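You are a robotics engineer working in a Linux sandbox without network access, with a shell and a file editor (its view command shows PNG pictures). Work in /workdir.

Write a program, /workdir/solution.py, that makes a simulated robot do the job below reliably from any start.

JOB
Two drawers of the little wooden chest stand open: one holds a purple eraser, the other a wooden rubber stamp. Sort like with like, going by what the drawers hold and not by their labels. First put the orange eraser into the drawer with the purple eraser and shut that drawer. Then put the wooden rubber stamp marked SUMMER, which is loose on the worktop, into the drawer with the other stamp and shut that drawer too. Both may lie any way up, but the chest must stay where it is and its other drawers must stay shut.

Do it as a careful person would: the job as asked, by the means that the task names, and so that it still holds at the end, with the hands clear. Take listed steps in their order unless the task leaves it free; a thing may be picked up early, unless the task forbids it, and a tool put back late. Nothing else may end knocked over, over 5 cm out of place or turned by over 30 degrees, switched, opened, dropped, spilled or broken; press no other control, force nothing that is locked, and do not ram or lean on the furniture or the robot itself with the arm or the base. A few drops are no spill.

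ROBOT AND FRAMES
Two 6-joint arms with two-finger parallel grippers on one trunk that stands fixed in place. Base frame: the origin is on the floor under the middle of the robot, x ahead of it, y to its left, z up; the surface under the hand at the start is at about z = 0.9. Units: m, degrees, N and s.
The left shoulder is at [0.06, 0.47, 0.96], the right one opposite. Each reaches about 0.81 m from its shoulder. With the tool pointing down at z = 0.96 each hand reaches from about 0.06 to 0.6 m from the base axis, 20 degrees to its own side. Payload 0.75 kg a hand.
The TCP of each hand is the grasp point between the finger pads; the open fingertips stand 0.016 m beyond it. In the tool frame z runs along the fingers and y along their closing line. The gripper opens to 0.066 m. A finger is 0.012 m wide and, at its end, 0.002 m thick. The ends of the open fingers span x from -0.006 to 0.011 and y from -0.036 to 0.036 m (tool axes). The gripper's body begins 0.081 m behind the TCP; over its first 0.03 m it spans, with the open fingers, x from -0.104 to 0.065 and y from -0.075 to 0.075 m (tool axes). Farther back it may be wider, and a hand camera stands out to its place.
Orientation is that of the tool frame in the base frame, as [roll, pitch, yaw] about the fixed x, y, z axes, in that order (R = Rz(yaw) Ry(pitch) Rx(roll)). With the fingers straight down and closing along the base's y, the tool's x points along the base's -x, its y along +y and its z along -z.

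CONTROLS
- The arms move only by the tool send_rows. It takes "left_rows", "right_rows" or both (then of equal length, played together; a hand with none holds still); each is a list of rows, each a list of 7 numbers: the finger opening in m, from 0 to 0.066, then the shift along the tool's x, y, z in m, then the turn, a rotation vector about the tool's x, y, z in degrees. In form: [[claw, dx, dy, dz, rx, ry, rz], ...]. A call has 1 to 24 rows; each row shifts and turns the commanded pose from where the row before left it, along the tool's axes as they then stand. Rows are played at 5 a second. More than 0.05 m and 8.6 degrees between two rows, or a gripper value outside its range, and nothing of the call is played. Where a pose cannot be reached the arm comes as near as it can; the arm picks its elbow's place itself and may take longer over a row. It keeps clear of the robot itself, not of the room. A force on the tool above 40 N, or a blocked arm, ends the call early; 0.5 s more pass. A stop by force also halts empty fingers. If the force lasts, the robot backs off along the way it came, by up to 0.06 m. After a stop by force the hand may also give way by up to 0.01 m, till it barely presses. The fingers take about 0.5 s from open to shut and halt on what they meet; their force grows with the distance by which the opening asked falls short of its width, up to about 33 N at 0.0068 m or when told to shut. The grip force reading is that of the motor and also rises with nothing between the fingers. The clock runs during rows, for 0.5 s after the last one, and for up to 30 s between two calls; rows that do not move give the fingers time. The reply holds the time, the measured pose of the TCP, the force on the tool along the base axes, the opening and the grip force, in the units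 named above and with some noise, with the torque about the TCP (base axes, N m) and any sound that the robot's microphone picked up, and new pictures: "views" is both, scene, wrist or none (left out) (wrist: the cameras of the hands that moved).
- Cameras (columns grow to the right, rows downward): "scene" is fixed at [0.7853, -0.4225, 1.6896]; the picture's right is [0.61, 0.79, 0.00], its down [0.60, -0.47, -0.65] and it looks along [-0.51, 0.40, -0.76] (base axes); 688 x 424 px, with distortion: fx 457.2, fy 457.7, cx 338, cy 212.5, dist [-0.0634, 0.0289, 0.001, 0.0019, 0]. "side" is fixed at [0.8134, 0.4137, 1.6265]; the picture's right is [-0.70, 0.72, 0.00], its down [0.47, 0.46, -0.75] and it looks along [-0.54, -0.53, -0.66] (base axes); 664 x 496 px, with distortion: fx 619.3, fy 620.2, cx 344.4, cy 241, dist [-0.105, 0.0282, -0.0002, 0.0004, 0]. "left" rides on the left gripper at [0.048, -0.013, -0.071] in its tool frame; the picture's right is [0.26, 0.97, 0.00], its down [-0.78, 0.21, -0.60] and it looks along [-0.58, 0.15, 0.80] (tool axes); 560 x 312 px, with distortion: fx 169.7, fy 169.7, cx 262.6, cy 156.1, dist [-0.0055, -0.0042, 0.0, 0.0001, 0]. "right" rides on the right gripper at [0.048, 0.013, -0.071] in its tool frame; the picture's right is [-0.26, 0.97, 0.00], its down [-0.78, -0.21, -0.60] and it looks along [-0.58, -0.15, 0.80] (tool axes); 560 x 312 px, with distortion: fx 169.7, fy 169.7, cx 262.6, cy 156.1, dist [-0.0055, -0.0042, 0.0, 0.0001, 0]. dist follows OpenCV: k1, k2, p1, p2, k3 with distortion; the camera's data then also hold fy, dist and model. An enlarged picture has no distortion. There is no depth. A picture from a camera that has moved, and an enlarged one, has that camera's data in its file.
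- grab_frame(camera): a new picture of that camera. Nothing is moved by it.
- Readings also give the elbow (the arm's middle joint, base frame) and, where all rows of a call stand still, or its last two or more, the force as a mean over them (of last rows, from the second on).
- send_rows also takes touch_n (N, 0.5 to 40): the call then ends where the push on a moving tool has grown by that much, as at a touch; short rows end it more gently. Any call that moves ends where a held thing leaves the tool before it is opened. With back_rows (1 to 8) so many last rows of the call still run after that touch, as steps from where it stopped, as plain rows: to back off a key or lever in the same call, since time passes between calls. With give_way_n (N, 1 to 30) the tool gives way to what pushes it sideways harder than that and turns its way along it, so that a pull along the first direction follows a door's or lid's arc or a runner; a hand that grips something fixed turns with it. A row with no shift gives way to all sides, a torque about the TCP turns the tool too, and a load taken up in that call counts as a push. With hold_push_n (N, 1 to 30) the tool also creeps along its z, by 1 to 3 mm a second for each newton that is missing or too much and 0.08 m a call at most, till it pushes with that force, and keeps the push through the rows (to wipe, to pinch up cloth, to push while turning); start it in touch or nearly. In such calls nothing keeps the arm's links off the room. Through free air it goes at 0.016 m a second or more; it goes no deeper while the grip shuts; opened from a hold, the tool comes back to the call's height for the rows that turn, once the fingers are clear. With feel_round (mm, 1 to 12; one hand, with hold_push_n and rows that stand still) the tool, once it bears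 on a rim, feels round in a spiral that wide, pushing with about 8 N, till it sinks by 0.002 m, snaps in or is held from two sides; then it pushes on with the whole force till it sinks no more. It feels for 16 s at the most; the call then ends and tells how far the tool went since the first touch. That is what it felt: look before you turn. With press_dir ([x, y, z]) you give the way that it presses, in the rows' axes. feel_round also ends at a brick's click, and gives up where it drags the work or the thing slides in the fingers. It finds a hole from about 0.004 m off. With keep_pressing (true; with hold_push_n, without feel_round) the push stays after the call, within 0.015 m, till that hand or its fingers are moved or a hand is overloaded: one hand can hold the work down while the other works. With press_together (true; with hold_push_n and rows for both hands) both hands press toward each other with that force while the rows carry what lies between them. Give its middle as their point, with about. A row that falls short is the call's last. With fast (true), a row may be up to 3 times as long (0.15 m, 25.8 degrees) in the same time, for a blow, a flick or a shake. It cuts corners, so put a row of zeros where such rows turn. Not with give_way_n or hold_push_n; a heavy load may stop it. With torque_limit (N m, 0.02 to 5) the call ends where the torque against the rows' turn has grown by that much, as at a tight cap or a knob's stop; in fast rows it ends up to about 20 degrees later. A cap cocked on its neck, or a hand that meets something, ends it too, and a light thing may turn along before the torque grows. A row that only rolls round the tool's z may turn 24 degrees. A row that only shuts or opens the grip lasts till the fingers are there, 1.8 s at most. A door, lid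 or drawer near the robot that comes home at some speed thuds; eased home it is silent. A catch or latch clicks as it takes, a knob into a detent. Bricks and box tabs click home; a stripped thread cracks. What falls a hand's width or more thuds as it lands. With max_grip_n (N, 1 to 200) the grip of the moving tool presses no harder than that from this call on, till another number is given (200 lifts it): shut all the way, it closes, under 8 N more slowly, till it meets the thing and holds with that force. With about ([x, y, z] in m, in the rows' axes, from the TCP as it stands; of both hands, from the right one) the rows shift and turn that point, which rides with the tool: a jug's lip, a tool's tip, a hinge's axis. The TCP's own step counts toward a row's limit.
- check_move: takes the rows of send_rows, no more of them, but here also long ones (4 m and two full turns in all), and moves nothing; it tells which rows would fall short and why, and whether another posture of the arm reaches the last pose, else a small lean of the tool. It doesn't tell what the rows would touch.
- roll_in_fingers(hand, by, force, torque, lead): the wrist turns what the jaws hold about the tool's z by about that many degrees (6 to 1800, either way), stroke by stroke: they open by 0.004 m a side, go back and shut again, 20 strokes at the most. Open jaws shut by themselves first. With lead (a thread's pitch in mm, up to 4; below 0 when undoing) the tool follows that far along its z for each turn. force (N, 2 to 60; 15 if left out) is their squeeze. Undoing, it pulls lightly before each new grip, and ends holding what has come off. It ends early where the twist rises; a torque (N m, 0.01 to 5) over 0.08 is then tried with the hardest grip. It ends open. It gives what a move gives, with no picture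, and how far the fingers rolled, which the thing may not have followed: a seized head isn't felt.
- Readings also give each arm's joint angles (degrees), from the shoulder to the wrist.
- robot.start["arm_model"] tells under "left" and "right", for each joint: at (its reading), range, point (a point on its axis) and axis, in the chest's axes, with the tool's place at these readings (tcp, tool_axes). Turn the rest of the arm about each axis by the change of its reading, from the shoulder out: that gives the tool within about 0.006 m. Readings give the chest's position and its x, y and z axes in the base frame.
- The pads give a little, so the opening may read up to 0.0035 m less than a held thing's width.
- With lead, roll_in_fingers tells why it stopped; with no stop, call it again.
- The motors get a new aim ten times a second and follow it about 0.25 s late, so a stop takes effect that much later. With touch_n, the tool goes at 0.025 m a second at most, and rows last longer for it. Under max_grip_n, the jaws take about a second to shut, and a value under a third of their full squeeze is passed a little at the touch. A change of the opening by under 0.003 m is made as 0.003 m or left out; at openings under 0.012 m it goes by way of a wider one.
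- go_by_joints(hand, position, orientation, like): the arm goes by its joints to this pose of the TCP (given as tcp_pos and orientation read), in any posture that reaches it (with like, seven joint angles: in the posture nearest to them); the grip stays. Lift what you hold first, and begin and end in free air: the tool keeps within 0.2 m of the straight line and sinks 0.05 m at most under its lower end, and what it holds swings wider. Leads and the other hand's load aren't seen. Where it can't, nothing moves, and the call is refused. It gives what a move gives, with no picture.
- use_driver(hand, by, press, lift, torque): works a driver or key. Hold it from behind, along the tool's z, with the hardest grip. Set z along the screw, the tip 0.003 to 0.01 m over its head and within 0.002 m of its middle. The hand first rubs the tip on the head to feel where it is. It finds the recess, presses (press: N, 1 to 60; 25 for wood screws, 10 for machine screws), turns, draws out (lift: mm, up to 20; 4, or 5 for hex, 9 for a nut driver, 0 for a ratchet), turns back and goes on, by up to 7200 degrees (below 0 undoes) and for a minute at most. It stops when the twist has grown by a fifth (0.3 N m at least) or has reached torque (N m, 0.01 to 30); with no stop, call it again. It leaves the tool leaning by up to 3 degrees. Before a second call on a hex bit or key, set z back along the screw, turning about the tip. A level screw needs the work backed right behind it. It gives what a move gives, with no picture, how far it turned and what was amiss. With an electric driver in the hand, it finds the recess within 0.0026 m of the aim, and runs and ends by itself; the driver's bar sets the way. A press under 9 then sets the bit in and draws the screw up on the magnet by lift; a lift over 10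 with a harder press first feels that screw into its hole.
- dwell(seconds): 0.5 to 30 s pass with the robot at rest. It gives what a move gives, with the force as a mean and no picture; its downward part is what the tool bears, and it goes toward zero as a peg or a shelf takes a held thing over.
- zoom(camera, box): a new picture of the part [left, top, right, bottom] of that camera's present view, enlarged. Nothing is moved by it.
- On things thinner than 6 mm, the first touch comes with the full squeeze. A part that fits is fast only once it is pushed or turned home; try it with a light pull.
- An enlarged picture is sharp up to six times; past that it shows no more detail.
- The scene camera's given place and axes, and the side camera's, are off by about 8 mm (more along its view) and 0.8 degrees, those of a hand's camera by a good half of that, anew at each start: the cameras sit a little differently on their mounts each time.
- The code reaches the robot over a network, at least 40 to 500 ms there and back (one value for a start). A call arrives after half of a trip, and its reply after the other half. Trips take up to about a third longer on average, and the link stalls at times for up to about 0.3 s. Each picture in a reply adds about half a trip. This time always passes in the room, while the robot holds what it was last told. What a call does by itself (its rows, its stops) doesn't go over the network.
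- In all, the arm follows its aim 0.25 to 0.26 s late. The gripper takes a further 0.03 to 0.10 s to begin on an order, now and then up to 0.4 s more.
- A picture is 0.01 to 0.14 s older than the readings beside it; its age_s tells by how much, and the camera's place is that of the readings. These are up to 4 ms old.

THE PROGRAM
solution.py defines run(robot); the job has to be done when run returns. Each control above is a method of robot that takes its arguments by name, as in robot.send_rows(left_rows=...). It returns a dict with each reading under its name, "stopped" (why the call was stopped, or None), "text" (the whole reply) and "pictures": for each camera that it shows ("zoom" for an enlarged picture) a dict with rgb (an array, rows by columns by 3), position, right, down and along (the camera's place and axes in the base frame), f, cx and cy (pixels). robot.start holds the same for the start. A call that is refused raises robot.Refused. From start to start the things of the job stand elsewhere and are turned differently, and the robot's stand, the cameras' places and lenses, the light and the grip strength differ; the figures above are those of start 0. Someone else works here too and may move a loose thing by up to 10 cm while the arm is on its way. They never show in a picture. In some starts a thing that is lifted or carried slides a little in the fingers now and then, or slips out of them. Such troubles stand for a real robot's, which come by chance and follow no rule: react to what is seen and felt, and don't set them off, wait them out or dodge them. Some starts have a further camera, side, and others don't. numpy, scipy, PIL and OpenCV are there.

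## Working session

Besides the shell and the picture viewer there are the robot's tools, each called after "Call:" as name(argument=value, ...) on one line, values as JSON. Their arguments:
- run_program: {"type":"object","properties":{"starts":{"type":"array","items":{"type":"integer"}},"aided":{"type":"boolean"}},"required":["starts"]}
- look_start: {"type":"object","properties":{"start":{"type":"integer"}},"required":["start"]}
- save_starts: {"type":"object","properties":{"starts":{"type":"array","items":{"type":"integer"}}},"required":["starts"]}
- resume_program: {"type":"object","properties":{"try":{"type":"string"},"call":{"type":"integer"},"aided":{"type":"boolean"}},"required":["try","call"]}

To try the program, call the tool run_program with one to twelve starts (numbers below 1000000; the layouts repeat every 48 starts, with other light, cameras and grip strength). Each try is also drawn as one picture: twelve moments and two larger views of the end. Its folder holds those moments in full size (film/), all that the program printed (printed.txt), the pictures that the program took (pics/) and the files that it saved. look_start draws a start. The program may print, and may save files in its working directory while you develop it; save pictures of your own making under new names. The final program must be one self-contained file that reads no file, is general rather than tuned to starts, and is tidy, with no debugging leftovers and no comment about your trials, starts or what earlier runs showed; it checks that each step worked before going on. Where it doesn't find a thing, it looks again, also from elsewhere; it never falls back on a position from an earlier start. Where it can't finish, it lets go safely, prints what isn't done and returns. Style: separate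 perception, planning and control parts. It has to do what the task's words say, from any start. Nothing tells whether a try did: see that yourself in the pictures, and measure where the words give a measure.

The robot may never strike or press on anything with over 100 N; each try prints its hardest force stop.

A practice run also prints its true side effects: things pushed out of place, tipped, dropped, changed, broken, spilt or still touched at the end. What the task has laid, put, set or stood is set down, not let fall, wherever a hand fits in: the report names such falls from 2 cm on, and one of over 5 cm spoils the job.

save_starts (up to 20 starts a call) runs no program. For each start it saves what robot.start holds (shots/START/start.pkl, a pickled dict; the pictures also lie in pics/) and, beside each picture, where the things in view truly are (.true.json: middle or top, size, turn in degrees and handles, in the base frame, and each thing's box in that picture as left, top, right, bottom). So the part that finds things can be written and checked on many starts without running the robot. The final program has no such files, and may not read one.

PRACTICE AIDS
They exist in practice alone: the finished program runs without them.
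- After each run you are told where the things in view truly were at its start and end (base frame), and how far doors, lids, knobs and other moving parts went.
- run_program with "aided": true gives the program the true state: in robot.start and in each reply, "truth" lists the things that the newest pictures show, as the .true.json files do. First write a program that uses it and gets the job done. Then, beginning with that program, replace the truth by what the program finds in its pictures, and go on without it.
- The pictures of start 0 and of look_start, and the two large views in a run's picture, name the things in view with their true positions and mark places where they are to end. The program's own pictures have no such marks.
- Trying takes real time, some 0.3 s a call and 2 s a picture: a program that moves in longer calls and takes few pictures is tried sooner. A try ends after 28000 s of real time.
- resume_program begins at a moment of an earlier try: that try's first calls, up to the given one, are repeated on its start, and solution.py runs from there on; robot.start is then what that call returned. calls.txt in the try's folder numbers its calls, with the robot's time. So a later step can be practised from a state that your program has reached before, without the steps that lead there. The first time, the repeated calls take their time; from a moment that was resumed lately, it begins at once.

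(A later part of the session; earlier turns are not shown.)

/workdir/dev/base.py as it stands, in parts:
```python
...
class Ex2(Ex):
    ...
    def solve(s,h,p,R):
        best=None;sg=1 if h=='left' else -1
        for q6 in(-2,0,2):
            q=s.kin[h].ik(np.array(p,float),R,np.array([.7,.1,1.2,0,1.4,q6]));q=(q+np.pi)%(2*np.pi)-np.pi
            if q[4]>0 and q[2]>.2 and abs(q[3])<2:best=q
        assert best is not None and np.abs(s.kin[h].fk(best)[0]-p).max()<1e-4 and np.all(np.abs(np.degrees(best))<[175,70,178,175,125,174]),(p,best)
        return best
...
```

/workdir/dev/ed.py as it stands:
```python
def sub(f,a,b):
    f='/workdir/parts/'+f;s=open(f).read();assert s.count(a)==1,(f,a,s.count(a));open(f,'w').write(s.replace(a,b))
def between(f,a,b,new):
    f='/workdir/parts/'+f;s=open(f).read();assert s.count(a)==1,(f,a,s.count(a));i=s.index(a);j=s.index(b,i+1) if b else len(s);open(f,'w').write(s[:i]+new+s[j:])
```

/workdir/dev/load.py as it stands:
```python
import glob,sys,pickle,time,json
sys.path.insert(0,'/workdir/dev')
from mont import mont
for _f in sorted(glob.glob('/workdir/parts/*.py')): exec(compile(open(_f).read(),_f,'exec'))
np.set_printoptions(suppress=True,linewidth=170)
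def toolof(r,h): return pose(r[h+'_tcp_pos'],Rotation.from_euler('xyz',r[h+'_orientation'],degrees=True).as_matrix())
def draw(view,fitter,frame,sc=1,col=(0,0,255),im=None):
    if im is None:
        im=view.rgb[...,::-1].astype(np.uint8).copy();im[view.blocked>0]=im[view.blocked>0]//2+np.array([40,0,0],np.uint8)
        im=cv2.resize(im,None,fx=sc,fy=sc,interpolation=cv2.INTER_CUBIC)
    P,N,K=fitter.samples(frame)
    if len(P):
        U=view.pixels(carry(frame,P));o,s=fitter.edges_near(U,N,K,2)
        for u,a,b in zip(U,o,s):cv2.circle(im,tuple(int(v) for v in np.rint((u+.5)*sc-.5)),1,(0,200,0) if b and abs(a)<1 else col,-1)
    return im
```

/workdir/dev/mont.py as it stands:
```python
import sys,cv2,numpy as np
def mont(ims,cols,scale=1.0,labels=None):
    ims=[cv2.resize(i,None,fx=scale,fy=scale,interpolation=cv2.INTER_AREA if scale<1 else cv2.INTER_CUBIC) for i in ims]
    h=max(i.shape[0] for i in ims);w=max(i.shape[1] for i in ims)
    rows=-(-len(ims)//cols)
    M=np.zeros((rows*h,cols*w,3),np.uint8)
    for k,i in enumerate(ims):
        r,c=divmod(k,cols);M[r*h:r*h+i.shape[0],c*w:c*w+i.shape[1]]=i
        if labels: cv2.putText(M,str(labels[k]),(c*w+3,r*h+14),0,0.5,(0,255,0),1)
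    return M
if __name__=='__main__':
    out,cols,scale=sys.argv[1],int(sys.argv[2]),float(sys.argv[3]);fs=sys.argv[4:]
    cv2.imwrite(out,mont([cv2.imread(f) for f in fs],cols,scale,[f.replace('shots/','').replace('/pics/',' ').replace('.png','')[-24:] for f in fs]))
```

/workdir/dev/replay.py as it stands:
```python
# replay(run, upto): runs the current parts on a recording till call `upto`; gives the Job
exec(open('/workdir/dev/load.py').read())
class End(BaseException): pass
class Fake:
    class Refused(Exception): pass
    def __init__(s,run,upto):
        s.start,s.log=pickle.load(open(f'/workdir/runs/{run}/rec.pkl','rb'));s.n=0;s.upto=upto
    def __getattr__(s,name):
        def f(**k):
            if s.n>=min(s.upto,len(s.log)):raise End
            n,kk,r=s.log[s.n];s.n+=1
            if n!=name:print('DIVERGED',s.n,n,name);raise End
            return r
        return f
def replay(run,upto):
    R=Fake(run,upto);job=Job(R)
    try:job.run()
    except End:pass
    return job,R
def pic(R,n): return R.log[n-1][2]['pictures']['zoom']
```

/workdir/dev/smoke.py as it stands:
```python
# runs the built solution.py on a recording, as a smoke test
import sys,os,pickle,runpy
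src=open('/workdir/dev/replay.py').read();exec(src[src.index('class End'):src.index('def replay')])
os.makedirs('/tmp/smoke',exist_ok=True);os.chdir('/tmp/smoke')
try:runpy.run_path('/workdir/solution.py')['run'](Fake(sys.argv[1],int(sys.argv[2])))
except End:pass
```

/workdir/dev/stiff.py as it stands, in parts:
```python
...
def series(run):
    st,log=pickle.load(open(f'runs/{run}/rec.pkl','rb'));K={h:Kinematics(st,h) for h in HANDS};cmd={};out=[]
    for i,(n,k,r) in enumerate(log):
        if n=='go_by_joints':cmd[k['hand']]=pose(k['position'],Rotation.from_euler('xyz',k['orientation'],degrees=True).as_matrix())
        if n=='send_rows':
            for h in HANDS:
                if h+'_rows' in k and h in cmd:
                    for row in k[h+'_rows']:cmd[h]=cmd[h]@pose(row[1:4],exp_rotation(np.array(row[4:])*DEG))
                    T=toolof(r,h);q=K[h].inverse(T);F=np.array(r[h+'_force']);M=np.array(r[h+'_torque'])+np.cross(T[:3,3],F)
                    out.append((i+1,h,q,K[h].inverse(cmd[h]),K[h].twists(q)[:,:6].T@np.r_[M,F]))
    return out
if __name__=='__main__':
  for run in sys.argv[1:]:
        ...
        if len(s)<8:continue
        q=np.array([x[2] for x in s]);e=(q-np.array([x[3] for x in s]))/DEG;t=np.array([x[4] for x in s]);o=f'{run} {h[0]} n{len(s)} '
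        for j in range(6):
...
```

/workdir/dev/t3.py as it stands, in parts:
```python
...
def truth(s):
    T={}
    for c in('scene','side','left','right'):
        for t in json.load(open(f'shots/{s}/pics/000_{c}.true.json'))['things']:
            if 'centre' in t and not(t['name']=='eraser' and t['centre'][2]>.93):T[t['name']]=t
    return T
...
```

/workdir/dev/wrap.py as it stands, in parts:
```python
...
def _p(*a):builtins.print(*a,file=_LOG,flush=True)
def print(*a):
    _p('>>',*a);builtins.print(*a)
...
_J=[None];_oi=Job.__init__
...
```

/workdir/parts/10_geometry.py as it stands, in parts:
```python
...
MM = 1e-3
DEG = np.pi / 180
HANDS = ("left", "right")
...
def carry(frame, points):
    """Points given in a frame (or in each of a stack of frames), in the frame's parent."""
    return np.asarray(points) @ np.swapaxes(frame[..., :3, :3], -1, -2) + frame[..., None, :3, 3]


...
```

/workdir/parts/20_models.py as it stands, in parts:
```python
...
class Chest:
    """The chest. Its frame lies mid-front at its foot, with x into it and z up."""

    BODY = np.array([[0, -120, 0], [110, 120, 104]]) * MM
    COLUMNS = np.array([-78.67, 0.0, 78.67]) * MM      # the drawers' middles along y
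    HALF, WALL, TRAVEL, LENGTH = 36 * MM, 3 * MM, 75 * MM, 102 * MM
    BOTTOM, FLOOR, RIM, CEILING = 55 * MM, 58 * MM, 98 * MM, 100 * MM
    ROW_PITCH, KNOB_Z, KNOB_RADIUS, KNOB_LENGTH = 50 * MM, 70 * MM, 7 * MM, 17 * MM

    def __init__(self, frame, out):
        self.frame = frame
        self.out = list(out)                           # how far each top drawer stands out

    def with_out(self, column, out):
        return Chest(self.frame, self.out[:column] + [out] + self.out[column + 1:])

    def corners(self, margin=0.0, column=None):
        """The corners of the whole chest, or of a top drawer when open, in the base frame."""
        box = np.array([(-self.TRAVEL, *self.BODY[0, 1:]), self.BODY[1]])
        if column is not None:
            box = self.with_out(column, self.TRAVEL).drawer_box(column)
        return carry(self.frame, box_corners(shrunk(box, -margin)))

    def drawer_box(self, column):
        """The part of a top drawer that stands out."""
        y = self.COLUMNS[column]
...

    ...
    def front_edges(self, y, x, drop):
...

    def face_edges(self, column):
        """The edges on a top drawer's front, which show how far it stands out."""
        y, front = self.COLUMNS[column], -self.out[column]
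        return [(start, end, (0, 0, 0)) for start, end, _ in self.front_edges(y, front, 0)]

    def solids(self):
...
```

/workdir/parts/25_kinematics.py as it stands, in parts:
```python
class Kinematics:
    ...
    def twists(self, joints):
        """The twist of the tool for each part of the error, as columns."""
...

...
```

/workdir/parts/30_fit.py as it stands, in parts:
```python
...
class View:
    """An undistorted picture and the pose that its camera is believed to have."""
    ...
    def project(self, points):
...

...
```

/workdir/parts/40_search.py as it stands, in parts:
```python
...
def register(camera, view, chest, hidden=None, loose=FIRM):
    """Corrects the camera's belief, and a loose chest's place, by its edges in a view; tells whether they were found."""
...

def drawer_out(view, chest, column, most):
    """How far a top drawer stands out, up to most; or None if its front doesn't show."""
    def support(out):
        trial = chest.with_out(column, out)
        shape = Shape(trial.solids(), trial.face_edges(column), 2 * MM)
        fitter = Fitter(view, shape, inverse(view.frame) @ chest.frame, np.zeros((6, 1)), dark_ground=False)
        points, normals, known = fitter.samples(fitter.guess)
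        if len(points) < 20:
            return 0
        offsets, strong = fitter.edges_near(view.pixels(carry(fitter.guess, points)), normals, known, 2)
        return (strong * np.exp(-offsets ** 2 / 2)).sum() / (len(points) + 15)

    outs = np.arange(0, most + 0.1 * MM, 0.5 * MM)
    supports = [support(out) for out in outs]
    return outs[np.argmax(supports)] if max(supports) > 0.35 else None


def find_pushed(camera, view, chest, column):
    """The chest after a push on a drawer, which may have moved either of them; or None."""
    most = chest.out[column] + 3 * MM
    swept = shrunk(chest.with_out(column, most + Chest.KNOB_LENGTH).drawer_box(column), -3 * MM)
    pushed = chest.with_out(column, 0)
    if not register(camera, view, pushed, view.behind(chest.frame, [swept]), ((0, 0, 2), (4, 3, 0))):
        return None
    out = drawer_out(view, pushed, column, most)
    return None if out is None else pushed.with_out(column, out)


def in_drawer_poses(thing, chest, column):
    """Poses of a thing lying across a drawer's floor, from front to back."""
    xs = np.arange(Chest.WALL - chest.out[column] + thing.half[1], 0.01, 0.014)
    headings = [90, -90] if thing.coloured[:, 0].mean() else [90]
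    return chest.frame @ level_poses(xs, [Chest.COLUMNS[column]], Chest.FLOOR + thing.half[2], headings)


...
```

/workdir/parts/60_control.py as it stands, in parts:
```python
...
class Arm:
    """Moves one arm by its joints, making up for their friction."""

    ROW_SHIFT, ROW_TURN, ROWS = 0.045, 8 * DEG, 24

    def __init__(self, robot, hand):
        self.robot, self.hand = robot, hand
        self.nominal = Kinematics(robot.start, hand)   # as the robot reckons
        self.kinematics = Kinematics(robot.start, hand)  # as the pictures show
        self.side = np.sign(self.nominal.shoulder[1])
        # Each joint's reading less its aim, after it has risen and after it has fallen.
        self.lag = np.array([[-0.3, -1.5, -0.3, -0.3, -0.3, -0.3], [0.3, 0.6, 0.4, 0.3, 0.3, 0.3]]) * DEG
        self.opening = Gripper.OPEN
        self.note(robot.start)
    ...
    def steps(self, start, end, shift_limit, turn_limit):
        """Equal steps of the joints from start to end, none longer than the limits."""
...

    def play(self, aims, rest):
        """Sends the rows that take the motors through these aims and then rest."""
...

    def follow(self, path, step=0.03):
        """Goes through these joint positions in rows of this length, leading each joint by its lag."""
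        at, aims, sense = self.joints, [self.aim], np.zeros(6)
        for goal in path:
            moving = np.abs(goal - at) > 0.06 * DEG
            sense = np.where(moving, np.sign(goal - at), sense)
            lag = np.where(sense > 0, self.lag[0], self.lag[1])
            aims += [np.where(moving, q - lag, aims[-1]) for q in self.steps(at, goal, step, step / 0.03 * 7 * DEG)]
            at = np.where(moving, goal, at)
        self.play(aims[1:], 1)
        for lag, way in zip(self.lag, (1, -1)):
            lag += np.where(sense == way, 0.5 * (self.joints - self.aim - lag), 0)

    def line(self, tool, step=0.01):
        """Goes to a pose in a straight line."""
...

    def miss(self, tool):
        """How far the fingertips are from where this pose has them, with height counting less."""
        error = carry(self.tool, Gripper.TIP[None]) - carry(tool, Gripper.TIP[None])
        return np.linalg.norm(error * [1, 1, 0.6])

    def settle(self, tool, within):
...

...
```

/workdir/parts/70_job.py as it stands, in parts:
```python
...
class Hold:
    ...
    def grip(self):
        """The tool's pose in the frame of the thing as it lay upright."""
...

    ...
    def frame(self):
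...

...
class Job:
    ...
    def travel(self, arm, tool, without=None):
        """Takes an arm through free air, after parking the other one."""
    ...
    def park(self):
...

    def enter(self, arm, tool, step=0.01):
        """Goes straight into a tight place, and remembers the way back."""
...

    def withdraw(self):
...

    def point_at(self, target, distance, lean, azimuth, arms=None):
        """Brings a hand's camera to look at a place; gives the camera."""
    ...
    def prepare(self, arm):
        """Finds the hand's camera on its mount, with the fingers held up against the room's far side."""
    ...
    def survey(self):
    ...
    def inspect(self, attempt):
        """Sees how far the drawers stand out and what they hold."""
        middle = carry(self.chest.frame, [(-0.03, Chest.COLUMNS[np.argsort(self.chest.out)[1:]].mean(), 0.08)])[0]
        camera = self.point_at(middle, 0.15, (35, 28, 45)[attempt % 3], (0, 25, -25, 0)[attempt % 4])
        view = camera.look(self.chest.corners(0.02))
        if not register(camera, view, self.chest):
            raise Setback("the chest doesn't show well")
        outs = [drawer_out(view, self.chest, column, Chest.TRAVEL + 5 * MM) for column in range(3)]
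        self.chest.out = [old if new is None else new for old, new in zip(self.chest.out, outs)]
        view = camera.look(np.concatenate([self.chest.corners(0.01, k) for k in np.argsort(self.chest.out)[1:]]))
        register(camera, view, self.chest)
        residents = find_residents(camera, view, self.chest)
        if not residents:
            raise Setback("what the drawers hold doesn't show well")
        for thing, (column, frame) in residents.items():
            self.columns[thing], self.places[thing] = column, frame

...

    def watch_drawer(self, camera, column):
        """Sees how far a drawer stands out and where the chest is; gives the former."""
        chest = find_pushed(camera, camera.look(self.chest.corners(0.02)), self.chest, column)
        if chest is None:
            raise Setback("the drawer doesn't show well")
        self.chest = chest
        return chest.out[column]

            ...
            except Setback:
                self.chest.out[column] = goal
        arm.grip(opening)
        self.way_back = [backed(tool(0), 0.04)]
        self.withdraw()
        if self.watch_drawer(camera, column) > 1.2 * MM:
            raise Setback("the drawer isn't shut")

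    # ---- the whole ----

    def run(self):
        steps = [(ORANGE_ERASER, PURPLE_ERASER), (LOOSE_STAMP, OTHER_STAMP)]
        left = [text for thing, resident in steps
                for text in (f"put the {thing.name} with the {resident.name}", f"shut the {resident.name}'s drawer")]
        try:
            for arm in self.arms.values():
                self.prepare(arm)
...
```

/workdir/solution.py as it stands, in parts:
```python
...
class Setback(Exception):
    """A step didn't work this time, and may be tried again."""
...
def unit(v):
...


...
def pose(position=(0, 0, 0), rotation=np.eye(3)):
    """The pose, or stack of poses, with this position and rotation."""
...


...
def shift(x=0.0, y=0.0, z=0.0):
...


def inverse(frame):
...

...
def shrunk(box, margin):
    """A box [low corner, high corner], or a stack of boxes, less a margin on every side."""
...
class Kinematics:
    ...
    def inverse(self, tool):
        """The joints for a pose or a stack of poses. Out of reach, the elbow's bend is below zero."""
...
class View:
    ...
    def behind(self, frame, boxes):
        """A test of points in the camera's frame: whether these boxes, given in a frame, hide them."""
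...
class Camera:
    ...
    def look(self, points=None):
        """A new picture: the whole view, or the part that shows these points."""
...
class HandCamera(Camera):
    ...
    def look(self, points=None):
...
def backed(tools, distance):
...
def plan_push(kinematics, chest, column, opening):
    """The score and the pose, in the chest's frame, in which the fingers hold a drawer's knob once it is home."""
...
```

```bash
cd /workdir && cat > /tmp/x.py <<'E'
src=open('/workdir/dev/stiff.py').read().replace("K[h].twists(q)[:,:6].T@np.r_[M,F]","(F,np.array(r[h+'_torque']),K[h].twists(q)[:,:6],T[:3,3])").split("if __name__")[0];exec(src)
for run in ['014_start0','014_start15','014_start17','013_start2','013_start15','012_start0']:
    S=series(run)
    for h in HANDS:
        s=[x for x in S if x[1]==h and x[2][2]>40*DEG]
        if len(s)<12:continue
        o=f'{run} {h[0]} n{len(s)}'
        for mode in('ls','3','wrist3'):
            A=[];b=[]
            for _,_,q,a,(F,M,J,p) in s:
                Jv=J[3:]+np.cross(J[:3].T,p).T;e=(q-a)/DEG
                if mode=='ls':P=np.linalg.solve(Jv@Jv.T+1e-6*np.eye(3),Jv)
                elif mode=='3':P=np.c_[np.linalg.inv(Jv[:,:3].T),np.zeros((3,3))]
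                else:P=np.linalg.inv(np.r_[Jv,J[:3]].T)[:3]
                A.append(np.c_[P*e,P[:,1:3]]);b.append(F)
            A=np.concatenate(A);b=np.concatenate(b);c=np.linalg.lstsq(A,b,rcond=None)[0];o+=f' |{mode} {c.round(1)} r{(A@c-b).std():.1f}'
        print(o)
E
python /tmp/x.py
```

```text
014_start0 r n19 |ls [  0.2   4.    2.5   3.6 -13.6  -0.    3.6  -0.4] r4.0 |3 [ 0.6  2.8  3.2 -0.   0.   0.   2.5 -0.9] r4.5 |wrist3 [ 1.7  2.9  2.3  1.3  3.6 -1.8  2.4 -0.3] r4.4
014_start15 l n17 |ls [-0.7  2.7  6.4 -0.3  0.1  0.   1.9 -2.8] r2.3 |3 [-0.2  2.5  5.5 -0.   0.   0.   1.8 -2.4] r2.2 |wrist3 [ 1.1  2.5  5.  -0.2  0.5 -0.   1.9 -2.2] r1.7
014_start17 r n29 |ls [ 0.2  2.8  5.2 -0.3 -1.1 -0.   3.2 -1.1] r2.9 |3 [ 0.7  2.5  3.8  0.   0.   0.   2.6 -0.6] r3.0 |wrist3 [ 2.1  2.6  2.8 -1.3  0.4  0.9  3.5 -1. ] r2.7
013_start2 l n26 |ls [ 0.5  2.9  8.2  8.   5.4  0.   3.2 -2.8] r4.7 |3 [-0.1  2.1  2.9  0.   0.   0.   1.6  0.3] r5.1 |wrist3 [ 0.9  2.5  1.6 -4.9 -0.3  1.3  3.3 -0.5] r4.4
013_start2 r n27 |ls [ 0.8  2.2  8.8  1.6  6.3  0.   1.6 -1.9] r2.4 |3 [ 0.6  1.8  5.  -0.   0.   0.   1.3 -0.5] r2.9 |wrist3 [ 1.9  2.2  3.7  0.1 -0.  -0.4  1.9 -0.4] r2.6
013_start15 l n44 |ls [ 0.3  2.2  5.2  4.2  1.9  0.   0.7 -1.8] r2.3 |3 [ 0.6  2.4  4.4  0.   0.   0.   0.6 -1.3] r2.5 |wrist3 [ 1.   2.8  4.3 -0.1 -0.1 -0.1  1.3 -1.9] r2.1
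012_start0 r n32 |ls [ 1.7  2.2  6.1  5.4  3.8 -0.   1.6 -3.7] r4.0 |3 [ 0.1  1.8  2.9 -0.   0.   0.   1.5 -1.3] r4.2 |wrist3 [ 0.8  1.9  2.3 -0.7  0.6 -0.7  1.6 -1. ] r4.0
```

```bash
cd /workdir && python dev/mont.py /tmp/a.png 3 1 $(ls runs/014_start15/f0*.jpg | sed -n '7p;12p;14p') $(ls runs/014_start17/f0*.jpg | sed -n '13,14p;22p')
```

```text
(no output)
```

View /tmp/a.png

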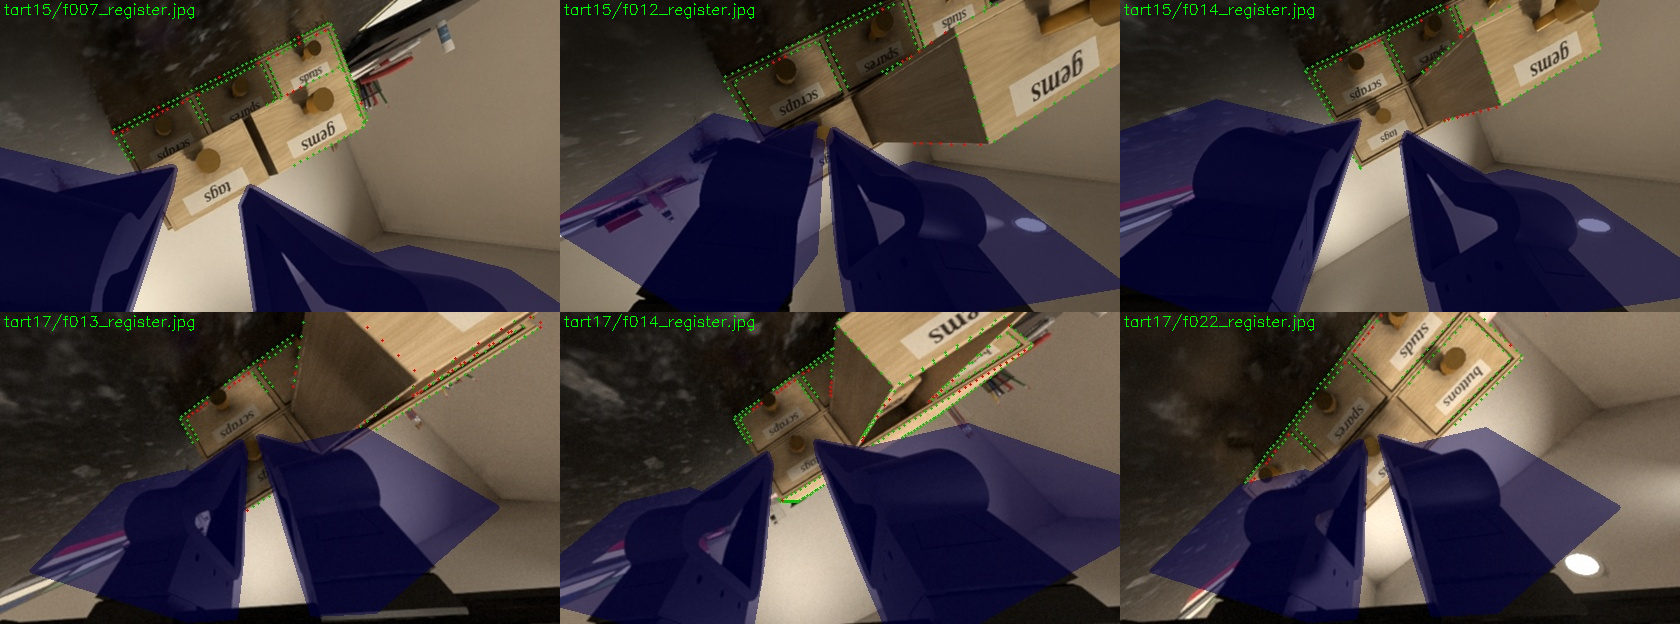

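```bash
cd /workdir && cat > /tmp/x.py <<'E'
exec(open('/workdir/dev/replay.py').read())
ims=[]
for run,n in(('014_start0',13),('014_start15',13),('014_start17',13)):
    job,R=replay(run,n);arm=job.active;cam=job.cameras[arm.hand];v=View(pic(R,n),cam.frame)
    for c in(0,1):
        ys,zs=np.meshgrid(np.arange(40,-40.01,-.15),np.arange(102,51.9,-.15))
        P=carry(job.chest.frame,np.stack([np.full(ys.shape,-75.),ys+Chest.COLUMNS[c]*1000,zs],-1).reshape(-1,3)*MM)
        U=v.project(P).reshape(ys.shape+(2,)).astype(np.float32);im=cv2.remap(v.rgb,U[...,0],U[...,1],cv2.INTER_CUBIC).clip(0,255)
        b=im[...,2];r=np.median(b[:,140:400],1);k=np.median(b[65:75],0)
        g=np.gradient(r);gk=np.gradient(np.median(b[70:140],0));print(run,c,'z',zs[40+g[40:100].argmax(),0].round(1),zs[100+g[100:170].argmin(),0].round(1),'y',ys[0,80+gk[80:170].argmax()].round(1),ys[0,360+gk[360:460].argmin()].round(1))
        ims.append(im[...,::-1].astype(np.uint8))
cv2.imwrite('/tmp/a.png',mont(ims,3,.7))
E
python /tmp/x.py
```

```text
014_start0 0 z 94.0 81.9 y 21.9 -22.2
014_start0 1 z 93.9 81.7 y 22.3 -21.9
014_start15 0 z 93.9 81.9 y 22.0 -22.1
014_start15 1 z 91.5 81.9 y 22.2 -21.9
014_start17 0 z 94.0 82.0 y 22.0 -22.1
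014_start17 1 z 94.0 81.7 y 22.2 -21.9
```

View /tmp/a.png

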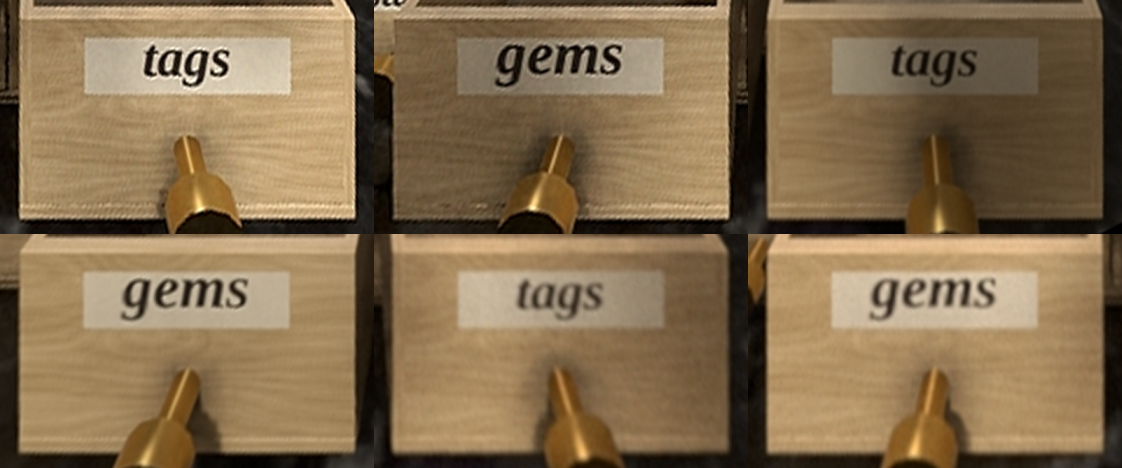

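```bash
cd /workdir && python - <<'E'
exec(open('dev/ed.py').read())
sub('20_models.py','''        """The edges on a top drawer's front, which show how far it stands out."""
        y, front = self.COLUMNS[column], -self.out[column]
        return [(start, end, (0, 0, 0)) for start, end, _ in self.front_edges(y, front, 0)]
''','''        """The edges of a top drawer's front and of its label, which show how far it stands out."""
        y, front = self.COLUMNS[column], -self.out[column]
        label = [(front, y + a * MM, z * MM) for a, z in self.LABEL]
        edges = self.front_edges(y, front, 0) + list(zip(label, label[1:] + label[:1]))
        return [(start, end, (0, 0, 0)) for start, end, *_ in edges]
''')
sub('20_models.py','''    ROW_PITCH, KNOB_Z''','''    LABEL = ((-22, 82), (22, 82), (22, 94), (-22, 94))
    ROW_PITCH, KNOB_Z''')
between('40_search.py','def find_pushed(','def in_drawer_poses','''def follow_chest(camera, view, chest, column):
    """Corrects the chest's place after a push on a drawer, wherever that stands now; tells whether it was found."""
    swept = shrunk(chest.with_out(column, Chest.TRAVEL + Chest.KNOB_LENGTH).drawer_box(column), -2 * MM)
    body = chest.with_out(column, 0)
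    found = register(camera, view, body, view.behind(chest.frame, [swept]), ((0, 0, 2), (4, 3, 0)))
    chest.frame = body.frame
    return found


''')
sub('60_control.py','''    def follow(self, path, step=0.03):
        """Goes through these joint positions in rows of this length, leading each joint by its lag."""''','''    def follow(self, path, step=0.03, free=True):
        """Goes through these joint positions in rows of this length, leading each joint by its lag.

        Only a move through free air tells what the lag is.
        """''')
sub('60_control.py','np.where(sense == way, 0.5','np.where(free & (sense == way), 0.5')
sub('60_control.py','''    def miss(self''','''    def push(self, start, end, force, step):
        """Goes from one pose to another while bearing on something with about this force."""
        radial = unit((end[:3, 3] - self.nominal.shoulder) * [1, 1, 0])
        give = pose(self.COMPLIANCE * (force - radial * (radial @ force)))
        first, last = (self.kinematics.inverse(give @ tool) for tool in (start, end))
        lag = np.where(last > first, self.lag[0], self.lag[1])
        self.play([q - lag for q in [first, *self.steps(first, last, step, 2 * DEG)]], 2)

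    def miss(self''')
sub('60_control.py','''    def follow(self, path, step=0.03, free=True):
        """Goes through these joint positions in rows of this length, leading each joint by its lag.

        Only a move through free air tells what the lag is.
        """''','''    def follow(self, path, step=0.03):
        """Goes through these joint positions in rows of this length, leading each joint by its lag."""''')
sub('60_control.py','np.where(free & (sense == way), 0.5','np.where(sense == way, 0.5')
sub('60_control.py','''ROWS = 0.045, 8 * DEG, 24
''','''ROWS = 0.045, 8 * DEG, 24
    COMPLIANCE = 1.6 * MM                              # for each newton, upward or round the shoulder
''')
between('70_job.py','    def watch_drawer','    # ---- the whole','''    def measure_drawer(self, column):
        """Looks how far a drawer stands out."""
        front = carry(self.chest.frame, [(-self.chest.out[column], Chest.COLUMNS[column], Chest.KNOB_Z)])[0]
        for lean, azimuth in ((25, 0), (35, 30), (35, -30)):
            camera = self.point_at(front, 0.09, lean, azimuth)
            if follow_chest(camera, camera.look(self.chest.corners(0.02)), self.chest, column):
                out = drawer_out(camera.look(self.chest.corners(0.01, column)), self.chest, column)
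                if out is not None:
                    self.chest.out[column] = out
                    return out
        raise Setback("the drawer's front doesn't show well")

    def shut(self, attempt, column):
        """Takes a drawer by its knob and pushes it home, bearing down on it so that the chest doesn't slide."""
        opening = 2 * Chest.KNOB_RADIUS + 20 * MM
        plans = {arm: plan_push(arm.kinematics, self.chest, column, opening) for arm in self.arms.values()}
        arm = max(plans, key=lambda arm: plans[arm][0] + 0.5 * (arm is self.active))
        camera, home, out = self.cameras[arm.hand], plans[arm][1], self.chest.out[column]

        def tool(out):
            return self.chest.frame @ shift(-out) @ home

        arm.opening = opening
        self.travel(arm, backed(tool(out), 0.04))
        register(camera, camera.look(self.chest.corners(0.02)), self.chest)
        self.enter(arm, tool(out))
        arm.settle(tool(out), 1.5 * MM)
        arm.grip(0)
        home = shift(out) @ inverse(self.chest.frame) @ arm.tool
        lead = 0
        for _ in range(12):
            goal = max(out - 0.02, 6 * MM) if out > 9 * MM else -1 * MM
            force = self.chest.frame[:3, :3] @ [3.5, 0, -min(0.7 / (out + 0.013), 14)]
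            arm.push(tool(out - lead), tool(goal - lead), force, 4 * MM if goal > 0 else 0.6 * MM)
            follow_chest(camera, camera.look(self.chest.corners(0.02)), self.chest, column)
            out = self.chest.out[column] = max(home[0, 3] - (inverse(self.chest.frame) @ arm.tool)[0, 3], 0)
            if goal < 0 and out < 1 * MM:
                break
            lead = np.clip(lead + out - goal, -4 * MM, 4 * MM)
        arm.push(tool(out), tool(out + 0.1 * MM), np.zeros(3), 1 * MM)
        arm.grip(opening)
        self.way_back = [backed(tool(0), 0.04)]
        self.withdraw()
        if self.measure_drawer(column) > 1.2 * MM:
            raise Setback("the drawer isn't shut")

''')
sub('40_search.py','def drawer_out(view, chest, column, most):\n    """How far a top drawer stands out, up to most; or None','def drawer_out(view, chest, column):\n    """How far a top drawer stands out; or None')
sub('40_search.py','np.arange(0, most + 0.1 * MM, 0.5 * MM)','np.arange(0, Chest.TRAVEL + 4 * MM, 0.5 * MM)')
sub('70_job.py','drawer_out(view, self.chest, column, Chest.TRAVEL + 5 * MM)','drawer_out(view, self.chest, column)')
E
cat > dev/x_push.py <<'E'

def _tr():
    c=_R.truth['trim chest'];d=[round(t['now']*1000,1) for n,t in sorted(((n,t) for n,t in _R.truth.items() if 'now' in t and t['centre'][2]>.94),key=lambda p:p[1]['centre'][1])]
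    return f"{d[:2]} ch{np.array(c['centre'])*1000} y{c['yaw']:.0f} t{c['tilt']}"
_op=Arm.push;_P=[]
def _push(self,a,b,F,st):
    _op(self,a,b,F,st);_P.append((self,a,b,F,st,np.array(self.reply[self.hand+'_force'])))
    _p('X',_tr(),'ff',F,'e',(self.tool-b)[:3,3]*1000,'F',_P[-1][5],f'w{self.width*1000:.1f} was{_J[0].chest.out[_C[0]]*1000:.1f}')
Arm.push=_push;_C=[0]
def _jrun(self):
    for arm in self.arms.values():self.prepare(arm)
    self.survey();self.places={}
    for column in (0,1):
        _C[0]=column;del _P[:]
        try:self.shut(0,column)
        except Setback as s:_p('X setback',s)
        _p('X measured',self.chest.out[column]*1000,_tr())
        arm=_P[0][0];arm.opening=0;self.travel(arm,_P[0][1]);o=[]
        for _,a,b,F,st,f in _P[:2]:
            _op(arm,a,b,F*[1,1,0],st);o.append(f-arm.reply[arm.hand+'_force'])
        _p('X loaded-free',*o);arm.line(backed(arm.tool,.02))
    self.park()
Job.run=_jrun
E
cat parts/*.py dev/wrap.py dev/x_push.py > solution.py; python dev/smoke.py 014_start17 30; tail -3 /tmp/smoke/log.txt | cut -c1-200
```

```text
DIVERGED 16 zoom send_rows
cpu 8 calls 15
  plan_push 6.7 [-19.2 -82.5  80.1] rpy[152.  41. 161.]
  [15] register right f6 sh 0.57 n 220 su 0.4 corr [ 2.6 -0.2  0.7] 0.2 -> True
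>> cpu 8 calls 15
```

```bash
cd /workdir && ls && wc -l parts/*.py dev/*.py
```

```text
__pycache__
dev
parts
pics
runs
shots
solution.py
start0
   157 parts/10_geometry.py
   216 parts/20_models.py
    51 parts/25_kinematics.py
   241 parts/30_fit.py
   107 parts/35_cameras.py
   213 parts/40_search.py
   281 parts/50_planning.py
   109 parts/60_control.py
   426 parts/70_job.py
    86 dev/base.py
    19 dev/calf.py
    44 dev/calib.py
    34 dev/calo.py
    23 dev/colstat.py
    44 dev/dims.py
     4 dev/ed.py
    45 dev/feas.py
    15 dev/load.py
    13 dev/mont.py
    24 dev/rect.py
    20 dev/replay.py
     6 dev/smoke.py
    22 dev/stiff.py
    13 dev/summ.py
    13 dev/t1.py
    19 dev/t2.py
    25 dev/t3.py
     9 dev/t4.py
   106 dev/wrap.py
    23 dev/x_ctl.py
    23 dev/x_push.py
  2431 total
```

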